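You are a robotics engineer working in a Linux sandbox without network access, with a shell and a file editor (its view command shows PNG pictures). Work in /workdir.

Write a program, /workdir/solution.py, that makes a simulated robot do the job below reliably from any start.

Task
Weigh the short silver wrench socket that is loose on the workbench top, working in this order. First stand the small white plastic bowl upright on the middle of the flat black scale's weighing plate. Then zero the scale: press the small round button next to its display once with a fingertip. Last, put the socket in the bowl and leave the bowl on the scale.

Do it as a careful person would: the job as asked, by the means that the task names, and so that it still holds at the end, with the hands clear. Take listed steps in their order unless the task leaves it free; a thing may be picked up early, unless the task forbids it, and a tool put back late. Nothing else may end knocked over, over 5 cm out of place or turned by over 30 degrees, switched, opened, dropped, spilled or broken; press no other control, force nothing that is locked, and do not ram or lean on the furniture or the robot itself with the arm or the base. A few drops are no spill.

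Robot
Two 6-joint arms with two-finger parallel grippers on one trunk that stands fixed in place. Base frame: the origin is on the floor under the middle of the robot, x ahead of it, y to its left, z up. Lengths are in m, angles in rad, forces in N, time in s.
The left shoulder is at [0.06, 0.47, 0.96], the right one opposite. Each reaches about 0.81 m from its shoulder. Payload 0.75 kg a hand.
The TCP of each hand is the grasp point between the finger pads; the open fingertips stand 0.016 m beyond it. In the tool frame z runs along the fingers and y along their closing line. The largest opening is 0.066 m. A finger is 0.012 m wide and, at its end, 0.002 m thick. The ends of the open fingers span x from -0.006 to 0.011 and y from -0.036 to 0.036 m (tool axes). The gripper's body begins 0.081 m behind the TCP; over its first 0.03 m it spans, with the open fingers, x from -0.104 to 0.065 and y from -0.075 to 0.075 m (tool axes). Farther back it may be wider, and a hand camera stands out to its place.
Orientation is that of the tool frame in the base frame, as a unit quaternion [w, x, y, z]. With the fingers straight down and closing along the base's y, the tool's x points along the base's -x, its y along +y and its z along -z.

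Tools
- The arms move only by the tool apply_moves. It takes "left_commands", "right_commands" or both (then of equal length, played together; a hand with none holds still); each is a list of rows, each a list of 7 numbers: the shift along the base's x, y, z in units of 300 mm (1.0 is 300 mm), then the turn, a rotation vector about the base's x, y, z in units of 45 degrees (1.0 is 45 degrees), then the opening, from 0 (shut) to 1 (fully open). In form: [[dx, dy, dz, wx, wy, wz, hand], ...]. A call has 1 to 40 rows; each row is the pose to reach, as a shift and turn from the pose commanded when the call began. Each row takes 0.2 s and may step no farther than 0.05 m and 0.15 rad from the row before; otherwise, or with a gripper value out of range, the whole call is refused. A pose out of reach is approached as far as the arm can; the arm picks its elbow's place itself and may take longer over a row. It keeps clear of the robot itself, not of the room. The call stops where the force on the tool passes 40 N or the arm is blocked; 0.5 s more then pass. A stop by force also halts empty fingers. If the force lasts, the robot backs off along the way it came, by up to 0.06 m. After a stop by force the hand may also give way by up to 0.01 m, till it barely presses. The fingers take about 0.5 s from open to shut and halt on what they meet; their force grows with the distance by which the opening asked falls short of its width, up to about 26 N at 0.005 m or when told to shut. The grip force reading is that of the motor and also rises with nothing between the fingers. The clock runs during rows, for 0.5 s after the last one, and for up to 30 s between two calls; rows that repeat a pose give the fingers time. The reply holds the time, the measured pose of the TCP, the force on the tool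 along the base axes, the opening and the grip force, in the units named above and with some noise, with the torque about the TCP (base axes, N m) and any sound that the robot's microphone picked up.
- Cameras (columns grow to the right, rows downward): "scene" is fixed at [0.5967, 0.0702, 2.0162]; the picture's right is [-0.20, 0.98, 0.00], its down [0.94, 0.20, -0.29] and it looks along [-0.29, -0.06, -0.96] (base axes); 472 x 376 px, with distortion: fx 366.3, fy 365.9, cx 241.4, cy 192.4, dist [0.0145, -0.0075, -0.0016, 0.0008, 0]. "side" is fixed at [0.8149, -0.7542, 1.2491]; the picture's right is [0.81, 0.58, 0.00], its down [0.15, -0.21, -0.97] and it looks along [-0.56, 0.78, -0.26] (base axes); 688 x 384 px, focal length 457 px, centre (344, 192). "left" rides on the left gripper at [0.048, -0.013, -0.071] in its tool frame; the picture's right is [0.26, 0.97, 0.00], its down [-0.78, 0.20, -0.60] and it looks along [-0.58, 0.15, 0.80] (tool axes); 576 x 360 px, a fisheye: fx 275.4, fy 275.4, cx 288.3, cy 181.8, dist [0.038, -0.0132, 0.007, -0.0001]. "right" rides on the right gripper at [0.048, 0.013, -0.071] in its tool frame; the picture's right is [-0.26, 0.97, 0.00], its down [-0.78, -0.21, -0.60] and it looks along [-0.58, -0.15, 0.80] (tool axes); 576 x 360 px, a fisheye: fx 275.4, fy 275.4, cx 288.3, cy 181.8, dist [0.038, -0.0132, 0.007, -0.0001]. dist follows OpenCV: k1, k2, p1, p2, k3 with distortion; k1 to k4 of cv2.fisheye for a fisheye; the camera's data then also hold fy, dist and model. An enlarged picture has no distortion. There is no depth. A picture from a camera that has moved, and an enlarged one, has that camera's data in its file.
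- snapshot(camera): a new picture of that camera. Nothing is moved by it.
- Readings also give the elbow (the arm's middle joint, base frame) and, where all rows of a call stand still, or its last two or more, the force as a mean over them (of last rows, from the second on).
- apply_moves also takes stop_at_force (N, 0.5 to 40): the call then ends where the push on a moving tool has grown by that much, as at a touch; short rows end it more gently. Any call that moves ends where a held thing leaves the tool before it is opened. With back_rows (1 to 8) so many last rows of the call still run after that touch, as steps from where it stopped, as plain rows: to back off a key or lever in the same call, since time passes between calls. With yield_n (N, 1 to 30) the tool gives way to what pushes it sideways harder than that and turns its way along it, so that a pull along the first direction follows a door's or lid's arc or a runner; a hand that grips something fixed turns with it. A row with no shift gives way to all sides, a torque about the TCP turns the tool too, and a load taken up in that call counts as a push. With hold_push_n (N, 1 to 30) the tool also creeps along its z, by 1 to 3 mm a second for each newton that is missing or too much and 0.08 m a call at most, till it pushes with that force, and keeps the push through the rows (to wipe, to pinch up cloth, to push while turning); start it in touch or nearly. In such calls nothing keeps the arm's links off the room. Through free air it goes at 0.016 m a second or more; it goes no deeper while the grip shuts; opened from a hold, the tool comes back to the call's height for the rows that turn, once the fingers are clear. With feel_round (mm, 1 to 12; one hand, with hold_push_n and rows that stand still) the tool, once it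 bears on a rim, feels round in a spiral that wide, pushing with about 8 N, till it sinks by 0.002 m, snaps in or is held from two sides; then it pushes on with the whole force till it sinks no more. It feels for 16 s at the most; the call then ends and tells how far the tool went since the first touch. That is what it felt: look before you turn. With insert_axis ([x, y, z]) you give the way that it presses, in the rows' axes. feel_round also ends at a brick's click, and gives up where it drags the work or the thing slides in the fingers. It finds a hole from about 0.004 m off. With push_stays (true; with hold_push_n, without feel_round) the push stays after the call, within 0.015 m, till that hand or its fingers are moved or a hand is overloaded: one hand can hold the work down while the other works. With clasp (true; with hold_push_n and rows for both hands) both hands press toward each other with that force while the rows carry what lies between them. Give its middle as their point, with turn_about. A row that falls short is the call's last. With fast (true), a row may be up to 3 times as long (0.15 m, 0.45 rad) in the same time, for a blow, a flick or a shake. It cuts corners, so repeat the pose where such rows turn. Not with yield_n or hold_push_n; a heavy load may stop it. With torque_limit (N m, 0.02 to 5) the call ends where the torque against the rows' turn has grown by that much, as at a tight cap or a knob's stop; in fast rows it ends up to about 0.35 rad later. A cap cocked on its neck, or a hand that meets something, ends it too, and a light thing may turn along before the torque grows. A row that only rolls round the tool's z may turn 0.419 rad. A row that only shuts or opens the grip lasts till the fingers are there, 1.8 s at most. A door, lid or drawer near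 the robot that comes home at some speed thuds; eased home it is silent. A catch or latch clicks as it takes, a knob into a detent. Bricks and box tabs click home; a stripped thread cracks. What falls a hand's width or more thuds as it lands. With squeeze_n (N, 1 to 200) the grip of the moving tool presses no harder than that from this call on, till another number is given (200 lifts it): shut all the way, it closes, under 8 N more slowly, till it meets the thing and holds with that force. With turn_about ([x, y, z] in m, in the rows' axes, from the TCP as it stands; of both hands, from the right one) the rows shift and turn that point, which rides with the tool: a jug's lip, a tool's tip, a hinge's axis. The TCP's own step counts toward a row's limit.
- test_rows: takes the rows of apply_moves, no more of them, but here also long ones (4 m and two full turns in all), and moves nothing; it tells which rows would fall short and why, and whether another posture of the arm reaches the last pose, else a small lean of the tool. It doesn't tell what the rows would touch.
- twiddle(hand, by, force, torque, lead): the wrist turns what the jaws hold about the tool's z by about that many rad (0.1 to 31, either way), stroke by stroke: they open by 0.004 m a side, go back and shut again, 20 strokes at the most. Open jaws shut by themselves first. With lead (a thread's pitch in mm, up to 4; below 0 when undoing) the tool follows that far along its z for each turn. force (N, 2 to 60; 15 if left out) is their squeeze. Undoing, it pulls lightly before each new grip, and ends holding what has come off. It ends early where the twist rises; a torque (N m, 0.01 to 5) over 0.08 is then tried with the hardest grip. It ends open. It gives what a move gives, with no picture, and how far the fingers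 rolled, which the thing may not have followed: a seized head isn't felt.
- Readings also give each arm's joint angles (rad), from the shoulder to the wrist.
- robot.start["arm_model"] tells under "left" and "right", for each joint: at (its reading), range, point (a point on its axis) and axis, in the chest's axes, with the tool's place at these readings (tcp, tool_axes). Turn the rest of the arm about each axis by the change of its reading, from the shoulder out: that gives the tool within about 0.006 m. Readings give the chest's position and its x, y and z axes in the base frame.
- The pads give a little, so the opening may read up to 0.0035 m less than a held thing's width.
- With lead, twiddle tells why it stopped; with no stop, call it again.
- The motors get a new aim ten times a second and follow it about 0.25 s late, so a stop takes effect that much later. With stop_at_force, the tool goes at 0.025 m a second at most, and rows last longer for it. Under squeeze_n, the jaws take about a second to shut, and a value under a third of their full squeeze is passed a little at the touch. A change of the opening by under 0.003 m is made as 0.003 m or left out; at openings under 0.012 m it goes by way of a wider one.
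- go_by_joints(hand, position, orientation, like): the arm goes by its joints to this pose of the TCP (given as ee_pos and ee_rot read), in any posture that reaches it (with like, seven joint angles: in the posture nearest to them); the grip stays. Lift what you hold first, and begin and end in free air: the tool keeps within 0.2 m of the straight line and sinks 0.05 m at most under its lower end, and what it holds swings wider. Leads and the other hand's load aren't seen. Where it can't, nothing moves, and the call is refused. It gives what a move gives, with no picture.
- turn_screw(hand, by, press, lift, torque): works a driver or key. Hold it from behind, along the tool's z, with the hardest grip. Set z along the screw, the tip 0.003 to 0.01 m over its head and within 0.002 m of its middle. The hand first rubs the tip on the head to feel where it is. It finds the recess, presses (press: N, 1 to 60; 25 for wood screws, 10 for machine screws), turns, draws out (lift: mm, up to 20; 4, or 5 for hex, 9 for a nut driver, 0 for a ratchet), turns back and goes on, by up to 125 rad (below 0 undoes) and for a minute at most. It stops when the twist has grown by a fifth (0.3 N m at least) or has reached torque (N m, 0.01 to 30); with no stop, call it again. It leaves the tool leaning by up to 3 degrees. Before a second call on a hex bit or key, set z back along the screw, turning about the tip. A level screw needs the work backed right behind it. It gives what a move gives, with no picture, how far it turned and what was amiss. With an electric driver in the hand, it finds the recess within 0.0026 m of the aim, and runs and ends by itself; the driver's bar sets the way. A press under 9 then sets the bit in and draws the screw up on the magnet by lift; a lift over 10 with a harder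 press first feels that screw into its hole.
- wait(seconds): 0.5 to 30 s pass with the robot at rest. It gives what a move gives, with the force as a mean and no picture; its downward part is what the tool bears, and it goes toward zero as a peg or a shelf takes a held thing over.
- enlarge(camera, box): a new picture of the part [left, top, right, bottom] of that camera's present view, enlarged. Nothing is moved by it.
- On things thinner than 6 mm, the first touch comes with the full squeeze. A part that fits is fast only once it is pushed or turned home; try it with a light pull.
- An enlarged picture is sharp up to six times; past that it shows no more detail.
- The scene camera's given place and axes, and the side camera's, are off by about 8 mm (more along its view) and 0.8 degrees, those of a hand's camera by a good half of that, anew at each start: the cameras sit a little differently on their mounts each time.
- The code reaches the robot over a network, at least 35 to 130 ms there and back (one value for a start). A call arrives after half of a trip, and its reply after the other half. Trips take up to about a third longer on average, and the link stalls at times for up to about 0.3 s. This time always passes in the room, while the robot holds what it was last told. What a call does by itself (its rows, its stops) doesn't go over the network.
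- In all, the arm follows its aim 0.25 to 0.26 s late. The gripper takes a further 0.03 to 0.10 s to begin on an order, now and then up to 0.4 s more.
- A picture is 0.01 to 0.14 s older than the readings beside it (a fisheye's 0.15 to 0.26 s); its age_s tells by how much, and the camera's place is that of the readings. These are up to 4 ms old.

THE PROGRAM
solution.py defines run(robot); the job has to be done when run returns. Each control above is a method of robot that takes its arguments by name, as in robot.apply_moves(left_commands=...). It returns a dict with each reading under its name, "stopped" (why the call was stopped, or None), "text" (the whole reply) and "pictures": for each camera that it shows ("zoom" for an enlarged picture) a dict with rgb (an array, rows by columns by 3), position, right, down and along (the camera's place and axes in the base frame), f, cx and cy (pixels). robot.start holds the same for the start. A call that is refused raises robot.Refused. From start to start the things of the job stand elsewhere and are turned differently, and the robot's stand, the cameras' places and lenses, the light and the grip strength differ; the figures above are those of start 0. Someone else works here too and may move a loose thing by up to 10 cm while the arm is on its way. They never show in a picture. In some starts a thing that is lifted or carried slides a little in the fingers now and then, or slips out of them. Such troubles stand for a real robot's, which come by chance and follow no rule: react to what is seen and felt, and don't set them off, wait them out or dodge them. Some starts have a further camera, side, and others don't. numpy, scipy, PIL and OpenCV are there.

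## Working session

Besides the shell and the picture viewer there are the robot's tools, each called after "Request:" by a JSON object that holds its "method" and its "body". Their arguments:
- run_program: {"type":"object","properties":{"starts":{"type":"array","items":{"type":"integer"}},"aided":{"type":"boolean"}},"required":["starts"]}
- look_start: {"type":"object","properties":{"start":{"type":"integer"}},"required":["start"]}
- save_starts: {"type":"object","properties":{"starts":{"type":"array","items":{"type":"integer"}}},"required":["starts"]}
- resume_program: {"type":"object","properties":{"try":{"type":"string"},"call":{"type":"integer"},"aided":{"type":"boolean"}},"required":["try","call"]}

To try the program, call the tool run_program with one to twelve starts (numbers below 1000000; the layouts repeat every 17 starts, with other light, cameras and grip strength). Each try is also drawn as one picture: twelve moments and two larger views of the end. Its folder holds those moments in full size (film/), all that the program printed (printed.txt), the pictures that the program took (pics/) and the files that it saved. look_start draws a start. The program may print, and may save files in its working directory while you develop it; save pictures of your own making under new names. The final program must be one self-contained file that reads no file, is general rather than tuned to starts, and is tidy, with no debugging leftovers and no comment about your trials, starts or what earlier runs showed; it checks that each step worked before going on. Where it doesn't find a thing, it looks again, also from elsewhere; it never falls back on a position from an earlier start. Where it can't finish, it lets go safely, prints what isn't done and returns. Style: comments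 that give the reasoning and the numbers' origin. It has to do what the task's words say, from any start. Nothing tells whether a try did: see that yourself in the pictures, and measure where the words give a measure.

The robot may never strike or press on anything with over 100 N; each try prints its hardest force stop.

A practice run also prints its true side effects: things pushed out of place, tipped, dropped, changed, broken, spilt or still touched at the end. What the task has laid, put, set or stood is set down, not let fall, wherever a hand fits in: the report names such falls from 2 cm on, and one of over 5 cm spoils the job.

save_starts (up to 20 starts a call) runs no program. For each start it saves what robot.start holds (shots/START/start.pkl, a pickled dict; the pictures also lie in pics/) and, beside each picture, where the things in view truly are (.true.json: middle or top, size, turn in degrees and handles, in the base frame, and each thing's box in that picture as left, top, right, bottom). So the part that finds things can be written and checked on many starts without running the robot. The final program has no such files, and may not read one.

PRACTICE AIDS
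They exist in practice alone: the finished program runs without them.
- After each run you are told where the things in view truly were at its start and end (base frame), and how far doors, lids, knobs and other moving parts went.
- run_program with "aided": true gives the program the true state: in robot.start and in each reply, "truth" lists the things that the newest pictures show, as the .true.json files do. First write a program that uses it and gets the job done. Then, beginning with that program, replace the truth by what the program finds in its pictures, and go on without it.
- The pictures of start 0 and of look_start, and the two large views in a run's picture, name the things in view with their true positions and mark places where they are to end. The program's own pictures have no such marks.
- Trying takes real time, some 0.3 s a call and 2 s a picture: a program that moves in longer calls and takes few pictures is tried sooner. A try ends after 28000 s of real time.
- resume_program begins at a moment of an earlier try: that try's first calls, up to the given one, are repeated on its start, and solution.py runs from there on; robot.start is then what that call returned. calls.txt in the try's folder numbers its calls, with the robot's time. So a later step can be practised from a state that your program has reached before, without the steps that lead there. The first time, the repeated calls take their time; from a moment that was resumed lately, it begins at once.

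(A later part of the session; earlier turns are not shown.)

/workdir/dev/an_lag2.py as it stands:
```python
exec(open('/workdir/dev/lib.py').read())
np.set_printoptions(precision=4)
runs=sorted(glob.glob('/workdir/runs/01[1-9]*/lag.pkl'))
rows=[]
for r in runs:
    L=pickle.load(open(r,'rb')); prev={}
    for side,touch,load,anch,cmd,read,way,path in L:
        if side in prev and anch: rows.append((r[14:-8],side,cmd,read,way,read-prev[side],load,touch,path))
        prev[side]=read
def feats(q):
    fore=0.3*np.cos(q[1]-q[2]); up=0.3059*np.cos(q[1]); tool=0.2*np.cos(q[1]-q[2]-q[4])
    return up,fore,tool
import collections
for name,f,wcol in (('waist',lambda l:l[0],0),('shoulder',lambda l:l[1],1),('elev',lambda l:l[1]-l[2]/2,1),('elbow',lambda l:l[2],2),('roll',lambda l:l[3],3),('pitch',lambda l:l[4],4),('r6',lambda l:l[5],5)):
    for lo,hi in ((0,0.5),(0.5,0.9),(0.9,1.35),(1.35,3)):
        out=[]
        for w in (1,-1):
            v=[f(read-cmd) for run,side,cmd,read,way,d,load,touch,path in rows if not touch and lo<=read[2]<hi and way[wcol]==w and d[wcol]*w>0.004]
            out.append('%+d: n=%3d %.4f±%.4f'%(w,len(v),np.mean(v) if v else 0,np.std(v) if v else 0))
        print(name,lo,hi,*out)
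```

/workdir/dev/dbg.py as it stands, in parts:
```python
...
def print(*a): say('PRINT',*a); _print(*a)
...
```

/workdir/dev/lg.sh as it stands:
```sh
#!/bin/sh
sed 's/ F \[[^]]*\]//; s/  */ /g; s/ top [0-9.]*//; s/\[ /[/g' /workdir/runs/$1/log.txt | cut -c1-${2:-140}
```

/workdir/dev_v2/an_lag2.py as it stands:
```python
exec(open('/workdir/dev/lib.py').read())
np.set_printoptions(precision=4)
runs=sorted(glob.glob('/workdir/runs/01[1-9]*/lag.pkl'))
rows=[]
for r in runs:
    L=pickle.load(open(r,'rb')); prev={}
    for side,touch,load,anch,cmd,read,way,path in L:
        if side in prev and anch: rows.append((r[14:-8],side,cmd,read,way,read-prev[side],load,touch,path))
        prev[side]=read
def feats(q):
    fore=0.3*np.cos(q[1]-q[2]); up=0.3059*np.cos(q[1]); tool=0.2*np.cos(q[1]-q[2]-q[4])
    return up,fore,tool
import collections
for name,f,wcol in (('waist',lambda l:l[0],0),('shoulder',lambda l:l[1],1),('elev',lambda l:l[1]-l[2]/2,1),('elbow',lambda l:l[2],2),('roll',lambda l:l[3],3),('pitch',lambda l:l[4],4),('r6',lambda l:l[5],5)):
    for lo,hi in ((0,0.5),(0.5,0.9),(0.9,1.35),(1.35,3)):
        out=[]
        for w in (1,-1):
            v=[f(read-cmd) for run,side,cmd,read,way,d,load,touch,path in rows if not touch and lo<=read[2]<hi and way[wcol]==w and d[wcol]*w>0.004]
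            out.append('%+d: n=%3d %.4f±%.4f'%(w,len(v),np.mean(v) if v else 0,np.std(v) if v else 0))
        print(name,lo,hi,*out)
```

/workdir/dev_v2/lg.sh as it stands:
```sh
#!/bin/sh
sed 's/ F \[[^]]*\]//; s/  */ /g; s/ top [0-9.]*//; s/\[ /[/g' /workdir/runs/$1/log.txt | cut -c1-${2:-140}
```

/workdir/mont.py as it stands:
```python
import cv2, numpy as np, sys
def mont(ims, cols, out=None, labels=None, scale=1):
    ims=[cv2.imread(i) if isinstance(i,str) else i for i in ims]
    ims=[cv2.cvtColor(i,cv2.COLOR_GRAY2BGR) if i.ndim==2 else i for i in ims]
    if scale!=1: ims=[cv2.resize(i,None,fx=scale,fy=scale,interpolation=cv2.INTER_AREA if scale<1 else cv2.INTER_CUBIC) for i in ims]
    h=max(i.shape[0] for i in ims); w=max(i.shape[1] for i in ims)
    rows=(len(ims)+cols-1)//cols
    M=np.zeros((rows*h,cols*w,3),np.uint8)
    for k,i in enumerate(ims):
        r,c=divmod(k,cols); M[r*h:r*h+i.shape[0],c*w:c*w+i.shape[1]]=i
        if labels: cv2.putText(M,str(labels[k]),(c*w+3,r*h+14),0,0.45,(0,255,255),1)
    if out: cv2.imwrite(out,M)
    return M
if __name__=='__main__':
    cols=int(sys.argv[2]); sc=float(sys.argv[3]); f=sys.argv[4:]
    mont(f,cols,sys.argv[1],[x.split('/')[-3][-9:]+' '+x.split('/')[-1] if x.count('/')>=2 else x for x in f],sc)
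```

```bash
cd /workdir/dev; ./lg.sh 014_start18 135 | sed -n '38,66p'; echo; ./lg.sh 014_start20 135 | sed -n '10,50p'
```

```text
 34.7 TRUE plastic bowl [485. -61. 956.] by [4. -4. -8.] tilt 1 yaw 82.0
 34.7 move#30 l to [492.4 -9.6 985.6] lean 24 bend 0.43 err [-1.3 -0. 3.5] dr -0.002 w 0.0026
 35.9 grip 0.03 0.0296
 38.3 move#32 l to [472. 4.9 1038.7] lean 24 bend 0.42 err [-0.1 1.4 2.7] dr 0.001 w 0.0296
 46.8 move#34 l to [266.1 452.3 1162.9] lean 4 bend 1.48 err [-0.8 -0.1 0.7] dr 0.002 w 0.0655
 46.8 locate#35 scale scene OK seen 1.00 match 0.92 -guess [-0.4 -0.2 -0.9] tilt 1.6 -true [8.1 -8.8 -0.5] 0
 46.8 find scale [478.2 -68.6 918.4]
 46.8 locate#36 bowl scene OK seen 1.00 match 1.00 -guess [0.3 2.6 13.7] tilt 0.2 -true [11.7 -3.8 14.1] 0
 46.8 find bowl [494.4 -69.7 994.4]
 46.8 off centre True [-1.8 -1.3]
 46.8 plan reach the button [0.2537, 'right'] 0.1s
 51.4 TRUE plastic bowl [438. -61. 956.] by [-47. 1. 0.] tilt 0 yaw 82.0
 51.4 move#37 r to [395.3 -124.9 997.6] lean 5 bend 1.07 err [-0.4 -0.1 0.8] dr 0.001 w 0.0000
 51.4 locate#38 bowl scene NONE seen 1.00 match 0.39 -guess [-1.5 15.7 1.7] tilt 0.1 -true [54.9 7.1 2.1] 0
 51.4 moved? bowl True
 51.4 PRINT Trouble: the bowl has been moved.
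 54.0 move#39 r to [394.9 -125. 1068.4] lean 5 bend 0.82 err [-1.2 0.4 -1.7] dr 0.001 w 0.0000
 58.1 move#40 r to [260. -470. 1160.] lean 0 bend 1.48 err [0.7 0.6 0. ] dr 0.001 w 0.0658
 58.1 locate#41 scale scene NONE seen 1.00 match 0.59 -guess [0.1 0.5 2.6] tilt 1.1 -true [8.3 -8.1 3. ] 0
 58.1 locate#43 scale scene NONE seen 1.00 match 0.46 -guess [-7.6 -5.3 -20.4] tilt 0.4 -true [10.6 4. 39.5] 0
 58.1 locate#44 scale scene NONE seen 1.00 match 0.50 -guess [8.2 5.2 13.7] tilt 0.3 -true [55.8 -247.9 -53.1] 0
 58.1 locate#45 scale scene NONE seen 1.00 match 0.29 -guess [2. -19. -17.2] tilt 0.3 -true [-39.8 -42.2 -84. ] 0
 58.1 locate#46 scale scene NONE seen 1.00 match 0.43 -guess [-11. -6.2 -23.2] tilt 0.2 -true [69.5 3.1 36.7] 0
 58.1 find scale None
 61.6 move#47 l to [231.2 565.2 1162.9] lean 4 bend 1.48 err [-0.2 -2.7 -0.5] dr 0.002 w 0.0655
 63.9 move#48 r to [225.1 -582.9 1160. ] lean 0 bend 1.48 err [-0.2 1. -0.6] dr 0.001 w 0.0658
 63.9 locate#49 scale scene NONE seen 1.00 match 0.57 -guess [-0. 0.5 2. ] tilt 1.2 -true [8.2 -8.1 2.4] 0
 63.9 locate#51 scale scene NONE seen 1.00 match 0.46 -guess [-7.7 -5.5 -20.9] tilt 0.4 -true [10.5 3.8 39. ] 0
 63.9 locate#52 scale scene NONE seen 1.00 match 0.52 -guess [8.3 -0.8 15.7] tilt 0.4 -true [55.9 -247.4 -51.1] 0

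 7.2 locate#10 bowl scene OK seen 1.00 match 0.97 -guess [2.8 -1. 7.2] tilt 0.3 -true [-4.7 -22.8 15. ] 0
 7.2 find bowl [505.7 106.8 983.8]
 7.2 off centre False [-73.5 189.8]
 7.2 plan carry the bowl to the plate [2.0902, 'right', 0.0] 0.0s
 14.1 move#11 r to [413.4 64.9 1035. ] lean 43 bend 0.85 err [-1.9 0.1 -0.6] dr -0.000 w 0.0660
 15.1 locate#13 bowl hand OK seen 0.64 match 0.98 -guess [7. 13.7 -20.3] tilt 3.8 -true [0.7 -8.5 -12.5] 0
 15.1 locate#14 bowl scene OK seen 0.99 match 0.97 -guess [1.6 -0.5 7.1] tilt 0.3 -true [-4.7 -22.8 14.9] 0
 15.1 moved? bowl False
 15.1 adjust r [-9.1 -17.7 13.8] [3.4 -1.8 0. ]
 15.1 PRINT Trouble: no hand can carry the bowl to the plate.
 21.1 move#15 r to [250.9 -487.6 1173.8] lean 4 bend 1.48 err [0.5 -0.2 0.1] dr -0.001 w 0.0660
 21.1 locate#16 scale scene OK seen 1.00 match 0.91 -guess [0.7 0.3 3.2] tilt 1.1 -true [-8. -22.7 11. ] 0
 21.1 find scale [561.4 -83. 925.8]
 21.1 locate#17 bowl scene OK seen 1.00 match 0.97 -guess [1.7 -0.6 7.3] tilt 0.3 -true [-4.6 -22.8 15.2] 0
 21.1 find bowl [505.8 106.8 983.8]
 21.1 off centre False [-73.7 189.8]
 21.1 plan carry the bowl to the plate [9.9597, 'left', 0.015] 0.0s
 26.9 move#18 l to [413.5 148.7 1035. ] lean 43 bend 1.64 err [-0.9 0.8 0.9] dr 0.002 w 0.0660
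 27.9 locate#20 bowl hand OK seen 0.80 match 0.99 -guess [4.4 24.4 -0.5] tilt 3.2 -true [-1.8 2.2 7.3] 0
 27.9 locate#21 bowl scene OK seen 1.00 match 0.97 -guess [1.6 -0.5 7.3] tilt 0.3 -true [-4.7 -22.8 15.1] 0
 27.9 moved? bowl False
 27.9 adjust l [-5.7 -26.9 -1.1] [2.8 -1.4 0. ]
 27.9 plan carry the bowl to the plate [2.4458, 'left', 0.0] 0.0s
 29.8 move#22 l to [428.3 126.1 1005.6] lean 43 bend 1.66 err [-0.2 0.5 -1.1] dr 0.002 w 0.0550
 30.8 locate#24 bowl hand OK seen 0.49 match 1.00 -guess [2.6 1.1 -0.7] tilt 0.8 -true [-3.6 -21.2 7.1] 0
 30.8 adjust l [-8.1 -27.8 0.3] [2.4 -0.8 -0. ]
 33.1 move#25 l to [443.2 103.4 976.1] lean 43 bend 1.62 err [-0.4 0.6 -0.2] dr 0.002 w 0.0550
 33.1 settle [-0.4 0.6 -0.2]
 34.4 TRUE plastic bowl [512. 134. 944.] by [0. 5. 6.] tilt 7 yaw -100.0
 34.4 grip 0.0 0.0053
 36.2 TRUE plastic bowl [511. 134. 965.] by [-1. 0. 21.] tilt 6 yaw -100.0
 36.2 move#27 l to [443.4 102.6 1001. ] lean 43 bend 1.57 err [-1.1 0.4 -3.9] dr -0.001 w 0.0053
 37.3 locate#29 bowl hand OK seen 0.49 match 0.97 -guess [-2.1 2.9 5.9] tilt 4.6 -true [-8.2 -24.7 7.4] 6
 37.3 PRINT Trouble: the plate is out of this hand's reach.
 38.8 TRUE plastic bowl [510. 134. 984.] by [-1. 0. 18.] tilt 6 yaw -100.0
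 38.8 move#30 l to [442.4 102.7 1018. ] lean 42 bend 1.53 err [-1.1 -0.3 -1.7] dr -0.001 w 0.0053
 39.8 TRUE plastic bowl [512. 136. 964.] by [2. 2. -20.] tilt 7 yaw -99.0
 39.8 move#31 l to [443.4 102.6 996. ] lean 43 bend 1.58 err [-0.4 1. 0.2] dr -0.001 w 0.0053
 41.7 TRUE plastic bowl [511. 134. 945.] by [-1. -2. -19.] tilt 7 yaw -99.0
 41.7 move#32 l to [443.4 102.6 976. ] lean 43 bend 1.62 err [-0.7 0.3 0.5] dr -0.001 w 0.0053
 42.7 TRUE plastic bowl [512. 134. 938.] by [1. 0. -7.] tilt 0 yaw -99.0
```

```bash
cd /workdir/dev; ./lg.sh 014_start20 135 | grep -E "plan|PRINT|grip|zero|off centre|FAULT|TRUE parts|adjust" | sed -n '10,70p' | cut -c1-110; cd ../runs; python ../mont.py ../m.png 2 1 014_start18/fit_041_scale.jpg 014_start20/fit_024_bowl.jpg 014_start20/fit_029_bowl.jpg 014_start20/fit_020_bowl.jpg
```

```text
 34.4 grip 0.0 0.0053
 37.3 PRINT Trouble: the plate is out of this hand's reach.
 42.7 grip 0.0173 0.0173
 50.3 off centre False [-74.7 195.2]
 50.3 plan carry the bowl to the plate [2.3852, 'left', 0.0] 0.0s
 60.4 adjust l [-4.7 -27.6 3.8] [2.5 -1.8 0. ]
 60.4 plan carry the bowl to the plate [2.3517, 'left', 0.0] 0.0s
 63.6 adjust l [-5.7 -28. 4. ] [2.5 -1.5 0. ]
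 67.2 grip 0.0 0.0018
 70.0 PRINT Trouble: the plate is out of this hand's reach.
 75.7 grip 0.0138 0.0138
 86.2 off centre False [-85.3 196.6]
 86.2 plan carry the bowl to the plate [2.3631, 'left', 0.0] 0.0s
 96.1 adjust l [-4.7 -27.6 3.6] [2.5 -1.8 0. ]
 96.1 plan carry the bowl to the plate [2.3694, 'left', 0.0] 0.0s
 99.2 adjust l [-5.5 -27.9 4.1] [2.5 -1.4 0. ]
102.8 grip 0.0 0.0027
105.6 PRINT Trouble: the plate is out of this hand's reach.
111.3 grip 0.014700000000000001 0.0147
122.0 off centre False [-89.3 196.7]
122.0 plan carry the bowl to the plate [2.35, 'left', 0.0] 0.0s
131.9 adjust l [-4.3 -27.3 3.7] [2.4 -1.8 0. ]
131.9 plan carry the bowl to the plate [2.3638, 'left', 0.0] 0.0s
135.0 adjust l [-5.5 -27.9 4.2] [2.6 -1.8 0. ]
138.7 grip 0.0 0.004
141.5 PRINT Trouble: the plate is out of this hand's reach.
147.1 grip 0.016 0.016
157.7 off centre False [-92.8 197.4]
157.7 plan carry the bowl to the plate [2.3666, 'left', 0.0] 0.0s
167.5 adjust l [-4. -27.1 3.6] [2.3 -1.7 0. ]
167.5 plan carry the bowl to the plate [2.3704, 'left', 0.0] 0.0s
170.7 adjust l [-5.4 -27.7 4.1] [2.6 -1.6 0. ]
174.7 grip 0.0 0.005
177.5 PRINT Trouble: the plate is out of this hand's reach.
183.2 grip 0.017 0.017
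194.1 off centre False [-98.2 197.5]
194.1 plan carry the bowl to the plate [2.3654, 'left', 0.0] 0.0s
203.9 adjust l [-7.1 -25.8 -0.3] [1.5 -3.6 0.1]
203.9 plan carry the bowl to the plate [9.7758, 'left', 0.015] 0.0s
207.1 adjust l [-5.5 -27.1 4.1] [2.6 -1.8 0. ]
210.9 grip 0.0 0.0055
217.1 TRUE parts scale tare button [484. -119. 919.] by [0. -4. 0.] tilt None yaw None
217.1 TRUE parts scale [570. -64. 909.] by [0. -4. 0.] tilt 0 yaw -90.0
223.0 grip 0.03 0.0295
233.8 off centre False [-9.2 14.4]
233.8 plan carry the bowl to the plate [1.2058, 'right', 0.0] 0.0s
240.2 adjust r [-9.9 -18.1 12.7] [4.3 -1.6 -0. ]
240.2 plan carry the bowl to the plate [1.2948, 'right', 0.0] 0.0s
243.3 adjust r [-9.9 -17. 12.9] [3.3 -2. 0. ]
246.9 grip 0.0 0.0018
257.4 grip 0.03 0.0297
264.5 off centre True [-1.2 0.3]
264.5 plan reach the button [0.2512, 'right'] 0.1s
270.5 adjust r [-9.1 -16.4 9.2] [3. -0.5 0.5]
273.6 adjust r [-9.1 -16.6 9.6] [2.9 0.3 0.2]
279.8 adjust r [-9.6 -16.4 10.1] [2.6 -0.3 0.2]
279.8 zero? True
286.2 off centre True [-0.1 0.2]
286.2 zero? True
286.2 plan reach the socket [0.0178, 'right', 0.009] 0.5s
286.2 plan reach the socket [0.1733] 0.0s
```

View /workdir/m.png

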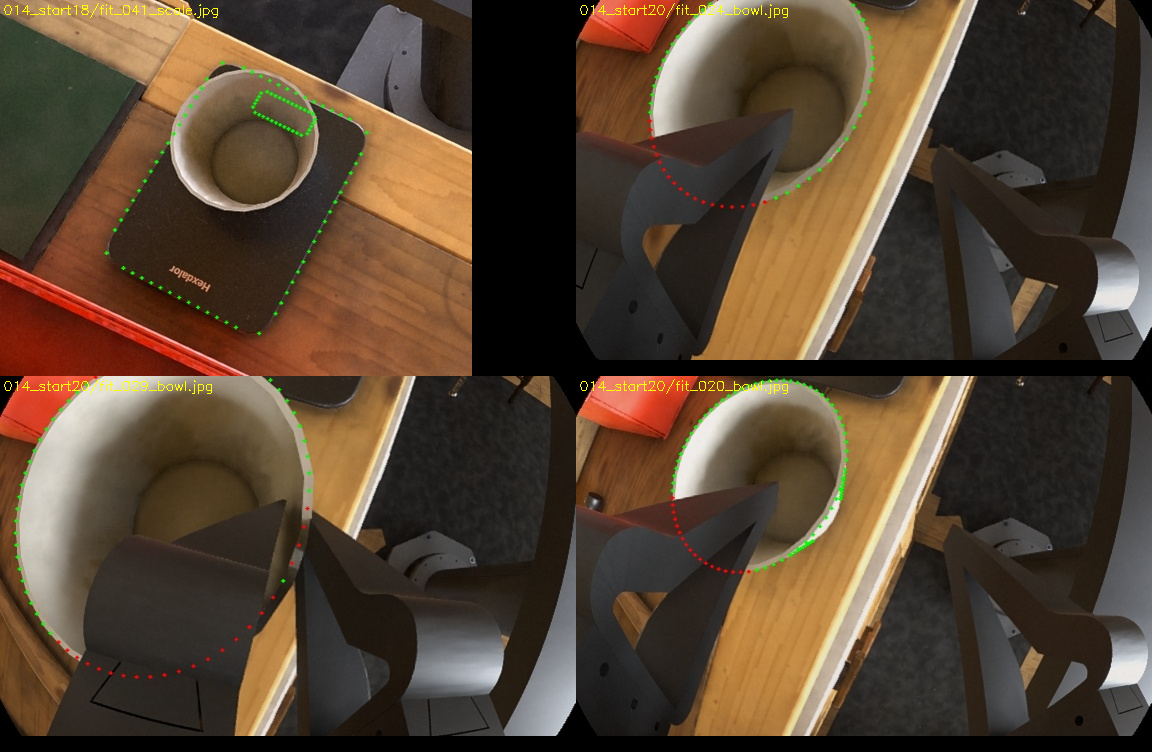

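```bash
cd /workdir/dev; ./lg.sh 014_start20 150 | awk '$1>=207 && $1<=223.5 || $1>=270 && $1<=280' ; for r in /workdir/runs/013_start*; do ./lg.sh $(basename $r) 150 | grep -A12 "plan reach the button" | grep "move" | sed -n 5p; done;  ./lg.sh 014_start22 150 | grep -E "plan carry|PRINT|grip|off centre|bowl hand" | head -30
```

```text
207.1 locate#138 bowl hand OK seen 0.83 match 0.95 -guess [-0.9 0.9 -2. ] tilt 2.0 -true [-6.8 -20.6 5.8] 0
207.1 adjust l [-5.5 -27.1 4.1] [2.6 -1.8 0. ]
209.3 move#139 l to [468.2 175.7 976.1] lean 43 bend 1.71 err [-0. 0.5 -0. ] dr 0.002 w 0.0548
209.3 settle [-0. 0.5 -0. ]
210.9 TRUE plastic bowl [483. 136. 941.] by [-4. 0. 3.] tilt 4 yaw -127.0
210.9 grip 0.0 0.0055
212.7 TRUE plastic bowl [484. 139. 962.] by [1. 3. 21.] tilt 4 yaw -127.0
212.7 move#141 l to [469.9 176.7 1002.5] lean 43 bend 1.66 err [-0.1 2.6 -3.8] dr -0.001 w 0.0055
213.7 locate#143 bowl hand OK seen 0.50 match 1.00 -guess [-5.8 2.8 3.2] tilt 3.7 -true [-8.3 -19.2 7.8] 4
217.1 TRUE plastic bowl [577. -44. 974.] by [93. -183. 11.] tilt 3 yaw -126.0
217.1 TRUE parts scale tare button [484. -119. 919.] by [0. -4. 0.] tilt None yaw None
217.1 TRUE parts scale [570. -64. 909.] by [0. -4. 0.] tilt 0 yaw -90.0
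217.1 move#144 l to [564. -5.9 1020.6] lean 40 bend 0.33 err [-0.7 1.1 -2.7] dr -0.002 w 0.0047
218.1 locate#146 bowl hand OK seen 0.47 match 0.98 -guess [4.8 -2. -4. ] tilt 2.4 -true [-10.7 -22.4 8.6] 3
218.1 locate#147 scale scene OK seen 0.62 match 0.93 -guess [-0.7 -3.9 -0.5] tilt 1.3 -true [-9.4 -22.9 7.4] 0
218.1 moved? scale False
218.1 locate#148 bowl scene OK seen 0.65 match 0.96 -guess [2.8 3.1 11.1] tilt 2.4 -true [-7.9 -19.3 19.8] 3
219.8 TRUE plastic bowl [571. -44. 965.] by [-7. 1. -8.] tilt 0 yaw -126.0
219.8 move#149 l to [561.5 -6.3 1014.1] lean 37 bend 0.20 err [-1.4 1.2 -2.2] dr -0.003 w 0.0047
221.8 TRUE plastic bowl [577. -51. 957.] by [6. -7. -8.] tilt 2 yaw -126.0
221.8 move#150 l to [565.3 -10.1 999.1] lean 37 bend 0.20 err [0.4 -0.6 3.5] dr -0.003 w 0.0045
223.0 grip 0.03 0.0295
270.5 locate#184 scale hand OK seen 0.58 match 0.96 -guess [2.3 -1.1 6.5] tilt 1.5 -true [-5.7 -23.8 14.3] 0
270.5 locate#185 scale scene OK seen 0.86 match 0.96 -guess [-1.3 0.1 -1.1] tilt 1.7 -true [-9.3 -22.6 6.8] 0
270.5 moved? scale False
270.5 adjust r [-9.1 -16.4 9.2] [3. -0.5 0.5]
272.5 move#186 r to [478.2 -141.7 970. ] lean 5 bend 0.64 err [-1.4 1. -0.6] dr -0.001 w 0.0000
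273.6 locate#188 scale hand OK seen 0.58 match 0.98 -guess [0.4 0.5 0.8] tilt 0.8 -true [-7.6 -22.2 8.7] 0
273.6 adjust r [-9.1 -16.6 9.6] [2.9 0.3 0.2]
273.6 locate#189 bowl scene OK seen 0.82 match 1.00 -guess [1.7 1.1 10.8] tilt 0.2 -true [-6.4 -20.4 18.7] 0
273.6 moved? bowl False
276.8 move#190 r to [478.2 -141.7 937. ] lean 5 bend 0.76 err [-1. 1.8 6.5] dr -0.001 w 0.0000
278.8 move#191 r to [478.2 -141.7 975. ] lean 5 bend 0.64 err [1.1 -1.1 0.3] dr -0.001 w 0.0000
279.8 locate#193 scale hand OK seen 0.54 match 0.96 -guess [-0.2 0.3 -1.1] tilt 0.7 -true [-8.1 -22.5 6.7] 0
279.8 adjust r [-9.6 -16.4 10.1] [2.6 -0.3 0.2]
279.8 zero? True
 47.2 moved? bowl False
 54.1 moved? bowl False
 84.9 moved? bowl False
 47.0 moved? bowl False
 45.8 moved? bowl False
 47.5 moved? bowl False
 59.6 moved? bowl False
 47.6 moved? bowl False
 9.5 off centre False [-61.8 193.2]
 9.5 plan carry the bowl to the plate [1.6455, 'left', 0.0] 0.0s
 16.9 locate#13 bowl hand OK seen 0.67 match 0.95 -guess [6.3 -1.3 3. ] tilt 1.9 -true [-0.8 4.5 -8.5] 0
 16.9 plan carry the bowl to the plate [1.9389, 'left', 0.0] 0.0s
 19.9 locate#17 bowl hand OK seen 0.56 match 1.00 -guess [0.7 -0.4 1. ] tilt 0.9 -true [-6.3 5.4 -10.5] 0
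 23.6 grip 0.0 0.005
 26.4 locate#22 bowl hand OK seen 0.49 match 1.00 -guess [-1.7 6.1 5.2] tilt 2.4 -true [-8.7 7.4 -8.4] 3
 26.4 PRINT Trouble: the plate is out of this hand's reach.
 32.4 grip 0.017 0.017
 40.0 off centre False [-63.4 195.6]
 40.0 plan carry the bowl to the plate [2.0492, 'left', 0.0] 0.0s
 50.6 locate#35 bowl hand OK seen 0.88 match 0.95 -guess [0.3 3.2 -1.2] tilt 0.8 -true [-6.4 9.3 -12.8] 0
 50.6 plan carry the bowl to the plate [2.0433, 'left', 0.0] 0.0s
 53.7 locate#39 bowl hand OK seen 0.83 match 0.95 -guess [0. 0.7 -0.9] tilt 0.4 -true [-6.6 6.8 -12.4] 0
 57.3 grip 0.0 0.0044
 60.1 locate#44 bowl hand OK seen 0.51 match 0.92 -guess [-5.2 4.7 1.8] tilt 7.7 -true [-9.3 9.8 -14.7] 6
 60.1 PRINT Trouble: the plate is out of this hand's reach.
 66.1 grip 0.0164 0.0164
 77.4 off centre False [-68.7 195.5]
 77.4 plan carry the bowl to the plate [2.0433, 'left', 0.0] 0.0s
 88.1 locate#58 bowl hand OK seen 0.88 match 0.95 -guess [-0.5 -0.2 1.6] tilt 0.6 -true [-7.4 5.9 -10. ] 0
 88.1 plan carry the bowl to the plate [2.0317, 'left', 0.0] 0.0s
 91.2 locate#62 bowl hand OK seen 0.83 match 0.97 -guess [1.1 1. -1. ] tilt 0.3 -true [-5.9 7.1 -12.6] 0
 94.8 grip 0.0 0.0056
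 97.5 locate#67 bowl hand OK seen 0.51 match 0.87 -guess [-9. 5.1 4.5] tilt 3.2 -true [-11.3 9.2 -11.3] 4
101.9 locate#70 bowl hand OK seen 0.52 match 0.85 -guess [-0.2 0.3 0.1] tilt 0.2 -true [-9.8 8.5 -10.8] 2
106.8 grip 0.03 0.0296
118.3 off centre True [-1.5 -2.4]
139.6 off centre True [-1.5 -2.4]
154.3 grip 0.0 0.0248
```

```bash
cd /workdir/dev; for r in /workdir/runs/01[34]_start*; do echo -n "$(basename $r) "; ./lg.sh $(basename $r) 150 | grep -B5 -m1 "zero? " | grep "move#" | head -1; done; cd ../runs; python - <<'EOF'
import sys; sys.path.insert(0,'/workdir')
import cv2,glob
from mont import mont
ims=[cv2.imread(f) for f in ('014_start20/fit_188_scale.jpg','014_start20/fit_193_scale.jpg')]
cv2.imwrite('/workdir/m.png',cv2.hconcat(ims))
EOF
```

```text
013_start10  50.7 move#44 l to [371. 39.3 922.8] lean 5 bend 0.87 err [-1.3 -0.1 5.6] dr -0.001 w 0.0000
013_start11  57.7 move#44 r to [456.8 -108.8 922.4] lean 5 bend 1.03 err [0.2 -0.7 5.9] dr 0.005 w 0.0000
013_start12  88.5 move#70 r to [446. -161. 930.6] lean 5 bend 1.21 err [0.6 0.1 5.6] dr 0.001 w 0.0000
013_start14  50.6 move#44 l to [398.2 41.4 928.2] lean 5 bend 0.83 err [-1.2 -1. 5.8] dr 0.005 w 0.0000
013_start15  49.2 move#44 l to [390.1 42.8 928.4] lean 5 bend 0.89 err [-0.1 0. 5.8] dr 0.002 w 0.0000
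013_start17  50.9 move#44 r to [382.2 -160.5 920. ] lean 5 bend 1.45 err [0.5 0.4 6.1] dr 0.002 w 0.0000
013_start8  63.1 move#46 r to [456.7 -127.6 918.4] lean 5 bend 1.07 err [0.2 -0.3 5.8] dr 0.000 w 0.0000
013_start9  51.1 move#44 l to [395.9 44.2 935.1] lean 5 bend 0.87 err [-1.2 -1.2 6.5] dr 0.003 w 0.0000
014_start18 014_start19  79.0 move#59 r to [405.9 -110.9 920.9] lean 5 bend 1.21 err [-0.9 0.7 6.3] dr 0.001 w 0.0000
014_start20 276.8 move#190 r to [478.2 -141.7 937. ] lean 5 bend 0.76 err [-1. 1.8 6.5] dr -0.001 w 0.0000
014_start21  56.0 move#44 l to [373. 46.8 919.4] lean 10 bend 0.99 err [0.4 -0.7 6.6] dr -0.000 w 0.0000
014_start22 130.5 move#90 r to [430.6 -109.7 917.6] lean 5 bend 1.04 err [1.4 -0.8 5.9] dr -0.002 w 0.0000
014_start24  51.9 move#44 r to [452.4 -171. 926. ] lean 5 bend 1.24 err [0.3 0.8 5.8] dr 0.000 w 0.0000
```

View /workdir/m.png

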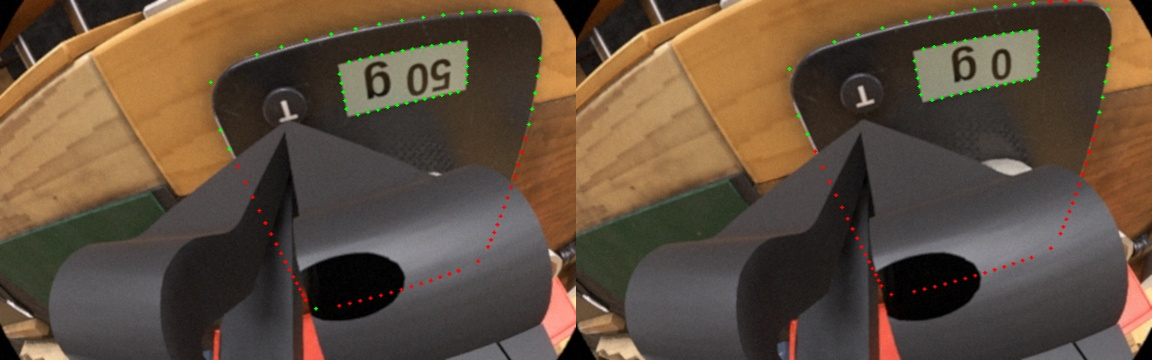

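```bash
cd /workdir/dev; ./lg.sh 014_start22 150 | awk '$1>=106' | grep -E "TRUE|off centre|FAULT|PRINT|plan|find socket|bowl hand"; echo;  ./lg.sh 014_start19 150 | grep -E "TRUE|off centre|FAULT|PRINT|plan|find socket"; echo; ./lg.sh 014_start24 150 | awk '$1>=60' | grep -E "TRUE|off centre|FAULT|PRINT|plan|find socket|grip"
```

```text
118.3 off centre True [-1.5 -2.4]
118.3 plan reach the button [0.2509, 'right'] 0.1s
139.6 off centre True [-1.5 -2.4]
139.6 find socket [609.5 -342.8 916.5]
139.6 plan reach the socket [-0.0006, 'right', 0.012] 0.7s
139.6 plan reach the socket [0.0323] 0.0s
146.5 plan reach the socket [0.0324] 0.0s
156.1 TRUE socket [613. -350. 947.] by [0. -1. 27.] tilt 0 yaw -170.0
157.2 plan reach into the bowl [0.0037] 0.2s
160.7 TRUE socket [542. -130. 1036.] by [-71. 220. 89.] tilt 6 yaw -148.0
162.5 TRUE plastic bowl [535. -55. 956.] by [0. 7. 0.] tilt 0 yaw 68.0
162.5 TRUE socket [555. -202. 918.] by [13. -72. -118.] tilt 17 yaw -141.0
164.0 FAULT at share 0.78 [537.5 -127.2 1038.6]
164.0 PRINT Trouble: dev drop.
170.6 off centre True [-1.9 3.8]
170.6 find socket [549.8 -191.7 916.5]
170.6 plan reach the socket [-0.0, 'right', 0.012] 0.7s
170.6 plan reach the socket [0.0339] 0.0s
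178.3 plan reach the socket [0.0338] 0.0s
185.7 TRUE socket [553. -199. 919.] by [-2. 3. 1.] tilt 4 yaw -149.0
187.4 TRUE socket [553. -199. 946.] by [0. 0. 27.] tilt 3 yaw -149.0
188.5 plan reach into the bowl [0.0139] 0.2s
191.8 TRUE socket [524. -65. 1025.] by [-29. 133. 78.] tilt 7 yaw -138.0
192.9 locate#144 bowl hand OK seen 0.56 match 0.88 -guess [-4.7 -2.7 1.9] tilt 0.3 -true [-9.8 2.7 -9.7] 0
194.2 plan reach into the bowl [0.0108] 0.2s
197.4 TRUE socket [538. -51. 960.] by [13. 13. -66.] tilt 5 yaw -137.0
199.4 TRUE socket [544. -46. 944.] by [6. 5. -16.] tilt 5 yaw -137.0
200.5 TRUE socket [546. -46. 936.] by [2. 0. -8.] tilt 0 yaw -137.0
203.9 TRUE plastic bowl [529. -59. 956.] by [-6. -4. 0.] tilt 0 yaw 69.0
203.9 TRUE socket [539. -50. 936.] by [-7. -4. 0.] tilt 0 yaw -137.0
208.9 off centre True [-8.4 -0.2]
208.9 PRINT Done: the socket is in the bowl, on the scale that was zeroed with that bowl.

 9.4 off centre False [-24.3 180.2]
 9.4 plan carry the bowl to the plate [1.3973, 'left', 0.0] 0.0s
 19.5 plan carry the bowl to the plate [1.2867, 'left', 0.0] 0.0s
 21.4 TRUE plastic bowl [529. 194. 938.] by [65. 74. 0.] tilt 0 yaw -96.0
 22.4 PRINT Trouble: the bowl is not where it was.
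 33.1 off centre False [40.5 254. ]
 33.1 plan carry the bowl to the plate [1.2983, 'left', 0.0] 0.0s
 39.5 plan carry the bowl to the plate [1.3802, 'left', 0.0] 0.0s
 46.2 TRUE plastic bowl [527. 198. 939.] by [-2. 4. 1.] tilt 1 yaw -92.0
 47.9 TRUE plastic bowl [526. 198. 962.] by [-1. 0. 23.] tilt 1 yaw -91.0
 52.8 TRUE plastic bowl [480. -52. 979.] by [-46. -249. 16.] tilt 2 yaw -112.0
 55.6 TRUE plastic bowl [486. -55. 970.] by [6. -2. -9.] tilt 2 yaw -112.0
 57.6 TRUE plastic bowl [492. -61. 958.] by [6. -6. -12.] tilt 3 yaw -112.0
 66.6 off centre True [3.6 -3.6]
 66.6 plan reach the button [0.2555, 'right'] 0.1s
 88.2 off centre True [3.7 -3.6]
 88.2 find socket [570.6 -285.8 919.7]
 88.2 plan reach the socket [-0.0042, 'right', 0.016] 0.9s
 88.2 plan reach the socket [0.0404] 0.0s
 95.0 plan reach the socket [0.0437] 0.0s
103.7 TRUE socket [550. -286. 943.] by [-1. 0. 23.] tilt 0 yaw 62.0
104.7 plan reach into the bowl [0.0027] 0.3s
107.2 TRUE socket [533. -173. 1017.] by [-17. 113. 73.] tilt 0 yaw 74.0
108.4 TRUE socket [509. -180. 913.] by [-24. -7. -104.] tilt 90 yaw 106.0
109.9 FAULT at share 0.53 [553.6 -174.2 1018.3]
109.9 PRINT Trouble: dev drop.
118.2 off centre True [3.6 -3.5]
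118.2 find socket [529. -175.6 917.3]
118.2 plan reach the socket [-0.0023, 'right', 0.019] 0.3s
118.2 plan reach the socket [2.1128] 0.0s
126.9 plan reach the socket [1.5623] 0.0s
136.1 TRUE socket [506. -179. 939.] by [-2. 0. 26.] tilt 90 yaw 103.0
137.1 plan reach into the bowl [0.0226] 0.3s
141.9 TRUE socket [486. -81. 1022.] by [-20. 98. 83.] tilt 89 yaw 44.0
144.2 plan reach into the bowl [0.0236] 0.3s
147.7 TRUE socket [519. -53. 974.] by [33. 27. -48.] tilt 88 yaw 42.0
149.7 TRUE socket [523. -49. 957.] by [4. 4. -17.] tilt 88 yaw 42.0
150.9 TRUE socket [476. -79. 935.] by [-47. -30. -22.] tilt 90 yaw 35.0
158.9 off centre True [6.2 -2.9]
158.9 PRINT Done: the socket is in the bowl, on the scale that was zeroed with that bowl.

 60.9 off centre True [1.3 1.5]
 60.9 find socket [620. -425.9 924.8]
 60.9 plan reach the socket [-0.0042, 'right', 0.016] 0.9s
 60.9 plan reach the socket [0.0283] 0.0s
 67.7 plan reach the socket [0.0287] 0.0s
 74.6 grip 0.0 0.0254
 76.3 TRUE socket [601. -417. 943.] by [-1. -1. 23.] tilt 1 yaw -126.0
 77.4 plan reach into the bowl [0.0025] 0.3s
 79.6 TRUE socket [599. -314. 972.] by [-2. 103. 28.] tilt 1 yaw -116.0
 82.1 TRUE socket [599. -315. 920.] by [0. -1. -52.] tilt 0 yaw -116.0
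 83.6 FAULT at share 0.35 [616.1 -326.3 976.7]
 83.6 PRINT Trouble: dev drop.
 85.2 grip 0.012 0.012
 92.3 off centre True [1.3 1.5]
 92.3 find socket [616.6 -323.7 924.8]
 92.3 plan reach the socket [-0.004, 'right', 0.016] 0.9s
 92.3 plan reach the socket [0.0291] 0.0s
100.0 plan reach the socket [0.029] 0.0s
108.5 grip 0.0 0.0254
110.2 TRUE socket [600. -316. 947.] by [0. 0. 27.] tilt 0 yaw -117.0
111.3 plan reach into the bowl [0.0019] 0.2s
114.0 TRUE socket [617. -277. 919.] by [17. 39. -29.] tilt 90 yaw -133.0
114.0 PRINT Trouble: the right arm was stopped: stopped in row 6 (right hand): the held thing left the tool; the commanded pose is now the measured on
115.6 grip 0.012 0.012
122.9 off centre True [1.3 1.5]
122.9 find socket [635.1 -283.7 922.4]
122.9 plan reach the socket [-0.0036, 'right', 0.019] 0.3s
122.9 plan reach the socket [0.9121] 0.0s
130.7 plan reach the socket [0.6675] 0.0s
137.7 grip 0.0 0.0266
139.4 TRUE socket [616. -276. 944.] by [0. -1. 25.] tilt 90 yaw -133.0
140.5 plan reach into the bowl [0.0033] 0.3s
144.2 TRUE socket [516. -125. 1041.] by [-100. 151. 96.] tilt 90 yaw -145.0
146.6 plan reach into the bowl [0.024] 0.3s
150.3 TRUE socket [545. -116. 972.] by [29. 8. -68.] tilt 87 yaw -147.0
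152.4 TRUE socket [552. -111. 955.] by [7. 5. -17.] tilt 87 yaw -147.0
154.0 TRUE socket [564. -101. 935.] by [12. 10. -20.] tilt 90 yaw -126.0
154.0 grip 0.0322 0.0322
161.8 off centre True [1.5 1.5]
161.8 PRINT Done: the socket is in the bowl, on the scale that was zeroed with that bowl.
```

```bash
cd /workdir/dev; sed -i "s#01\[1-9\]\*#01[3-9]*#" an_lag2.py; cat > an_lag5.py <<'EOF'
exec(open('/workdir/dev/an_lag2.py').read().split('import collections')[0])
import collections
g=collections.defaultdict(list)
for run,side,cmd,read,way,d,load,touch,path in rows:
    if touch or d[1]*way[1]<0.02 or read[2]>1.4: continue
    lag=read-cmd; up,fore,tool=feats(read)
    e=lag[1]-(lag[2]-(0.006-0.008*way[2]))/2+(0.055+0.045*way[1])*(up+fore)
    g[run[4:],side[0]].append((way[1],e))
for k in sorted(g):
    a=np.array(g[k]); print(k,*['%+d: %2d %+.4f'%(w,(a[:,0]==w).sum(),np.median(a[a[:,0]==w,1]) if (a[:,0]==w).any() else 0) for w in (-1,1)])
EOF
python an_lag5.py
```

```text
('start10', 'l') -1:  5 -0.0004 +1:  2 +0.0028
('start10', 'r') -1:  3 -0.0017 +1:  2 +0.0024
('start11', 'l') -1:  2 -0.0024 +1:  1 +0.0003
('start11', 'r') -1:  6 +0.0010 +1:  3 +0.0073
('start12', 'l') -1:  5 -0.0006 +1:  1 +0.0010
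('start12', 'r') -1:  8 +0.0007 +1:  2 +0.0011
('start14', 'l') -1:  9 -0.0006 +1:  3 +0.0045
('start14', 'r') -1:  3 +0.0000 +1:  3 +0.0005
('start15', 'l') -1:  7 +0.0006 +1:  2 +0.0012
('start15', 'r') -1:  3 -0.0010 +1:  1 +0.0102
('start17', 'r') -1:  7 +0.0018 +1:  5 +0.0003
('start18', 'l') -1: 22 +0.0014 +1: 43 +0.0001
('start18', 'r') -1: 22 +0.0014 +1:  0 +0.0000
('start19', 'l') -1:  1 -0.0020 +1:  3 +0.0022
('start19', 'r') -1:  7 +0.0008 +1:  4 +0.0039
('start20', 'l') -1:  2 -0.0037 +1:  1 +0.0000
('start20', 'r') -1: 14 -0.0001 +1:  5 -0.0004
('start21', 'l') -1:  9 +0.0002 +1:  1 +0.0006
('start21', 'r') -1:  6 -0.0012 +1:  1 +0.0007
('start22', 'l') -1:  1 -0.0031 +1:  2 -0.0009
('start22', 'r') -1:  8 -0.0033 +1:  2 +0.0059
('start24', 'r') -1: 13 +0.0002 +1:  5 -0.0008
('start8', 'r') -1:  9 -0.0019 +1:  5 +0.0018
('start9', 'l') -1:  7 -0.0009 +1:  2 +0.0037
('start9', 'r') -1:  3 -0.0009 +1:  2 +0.0043
```

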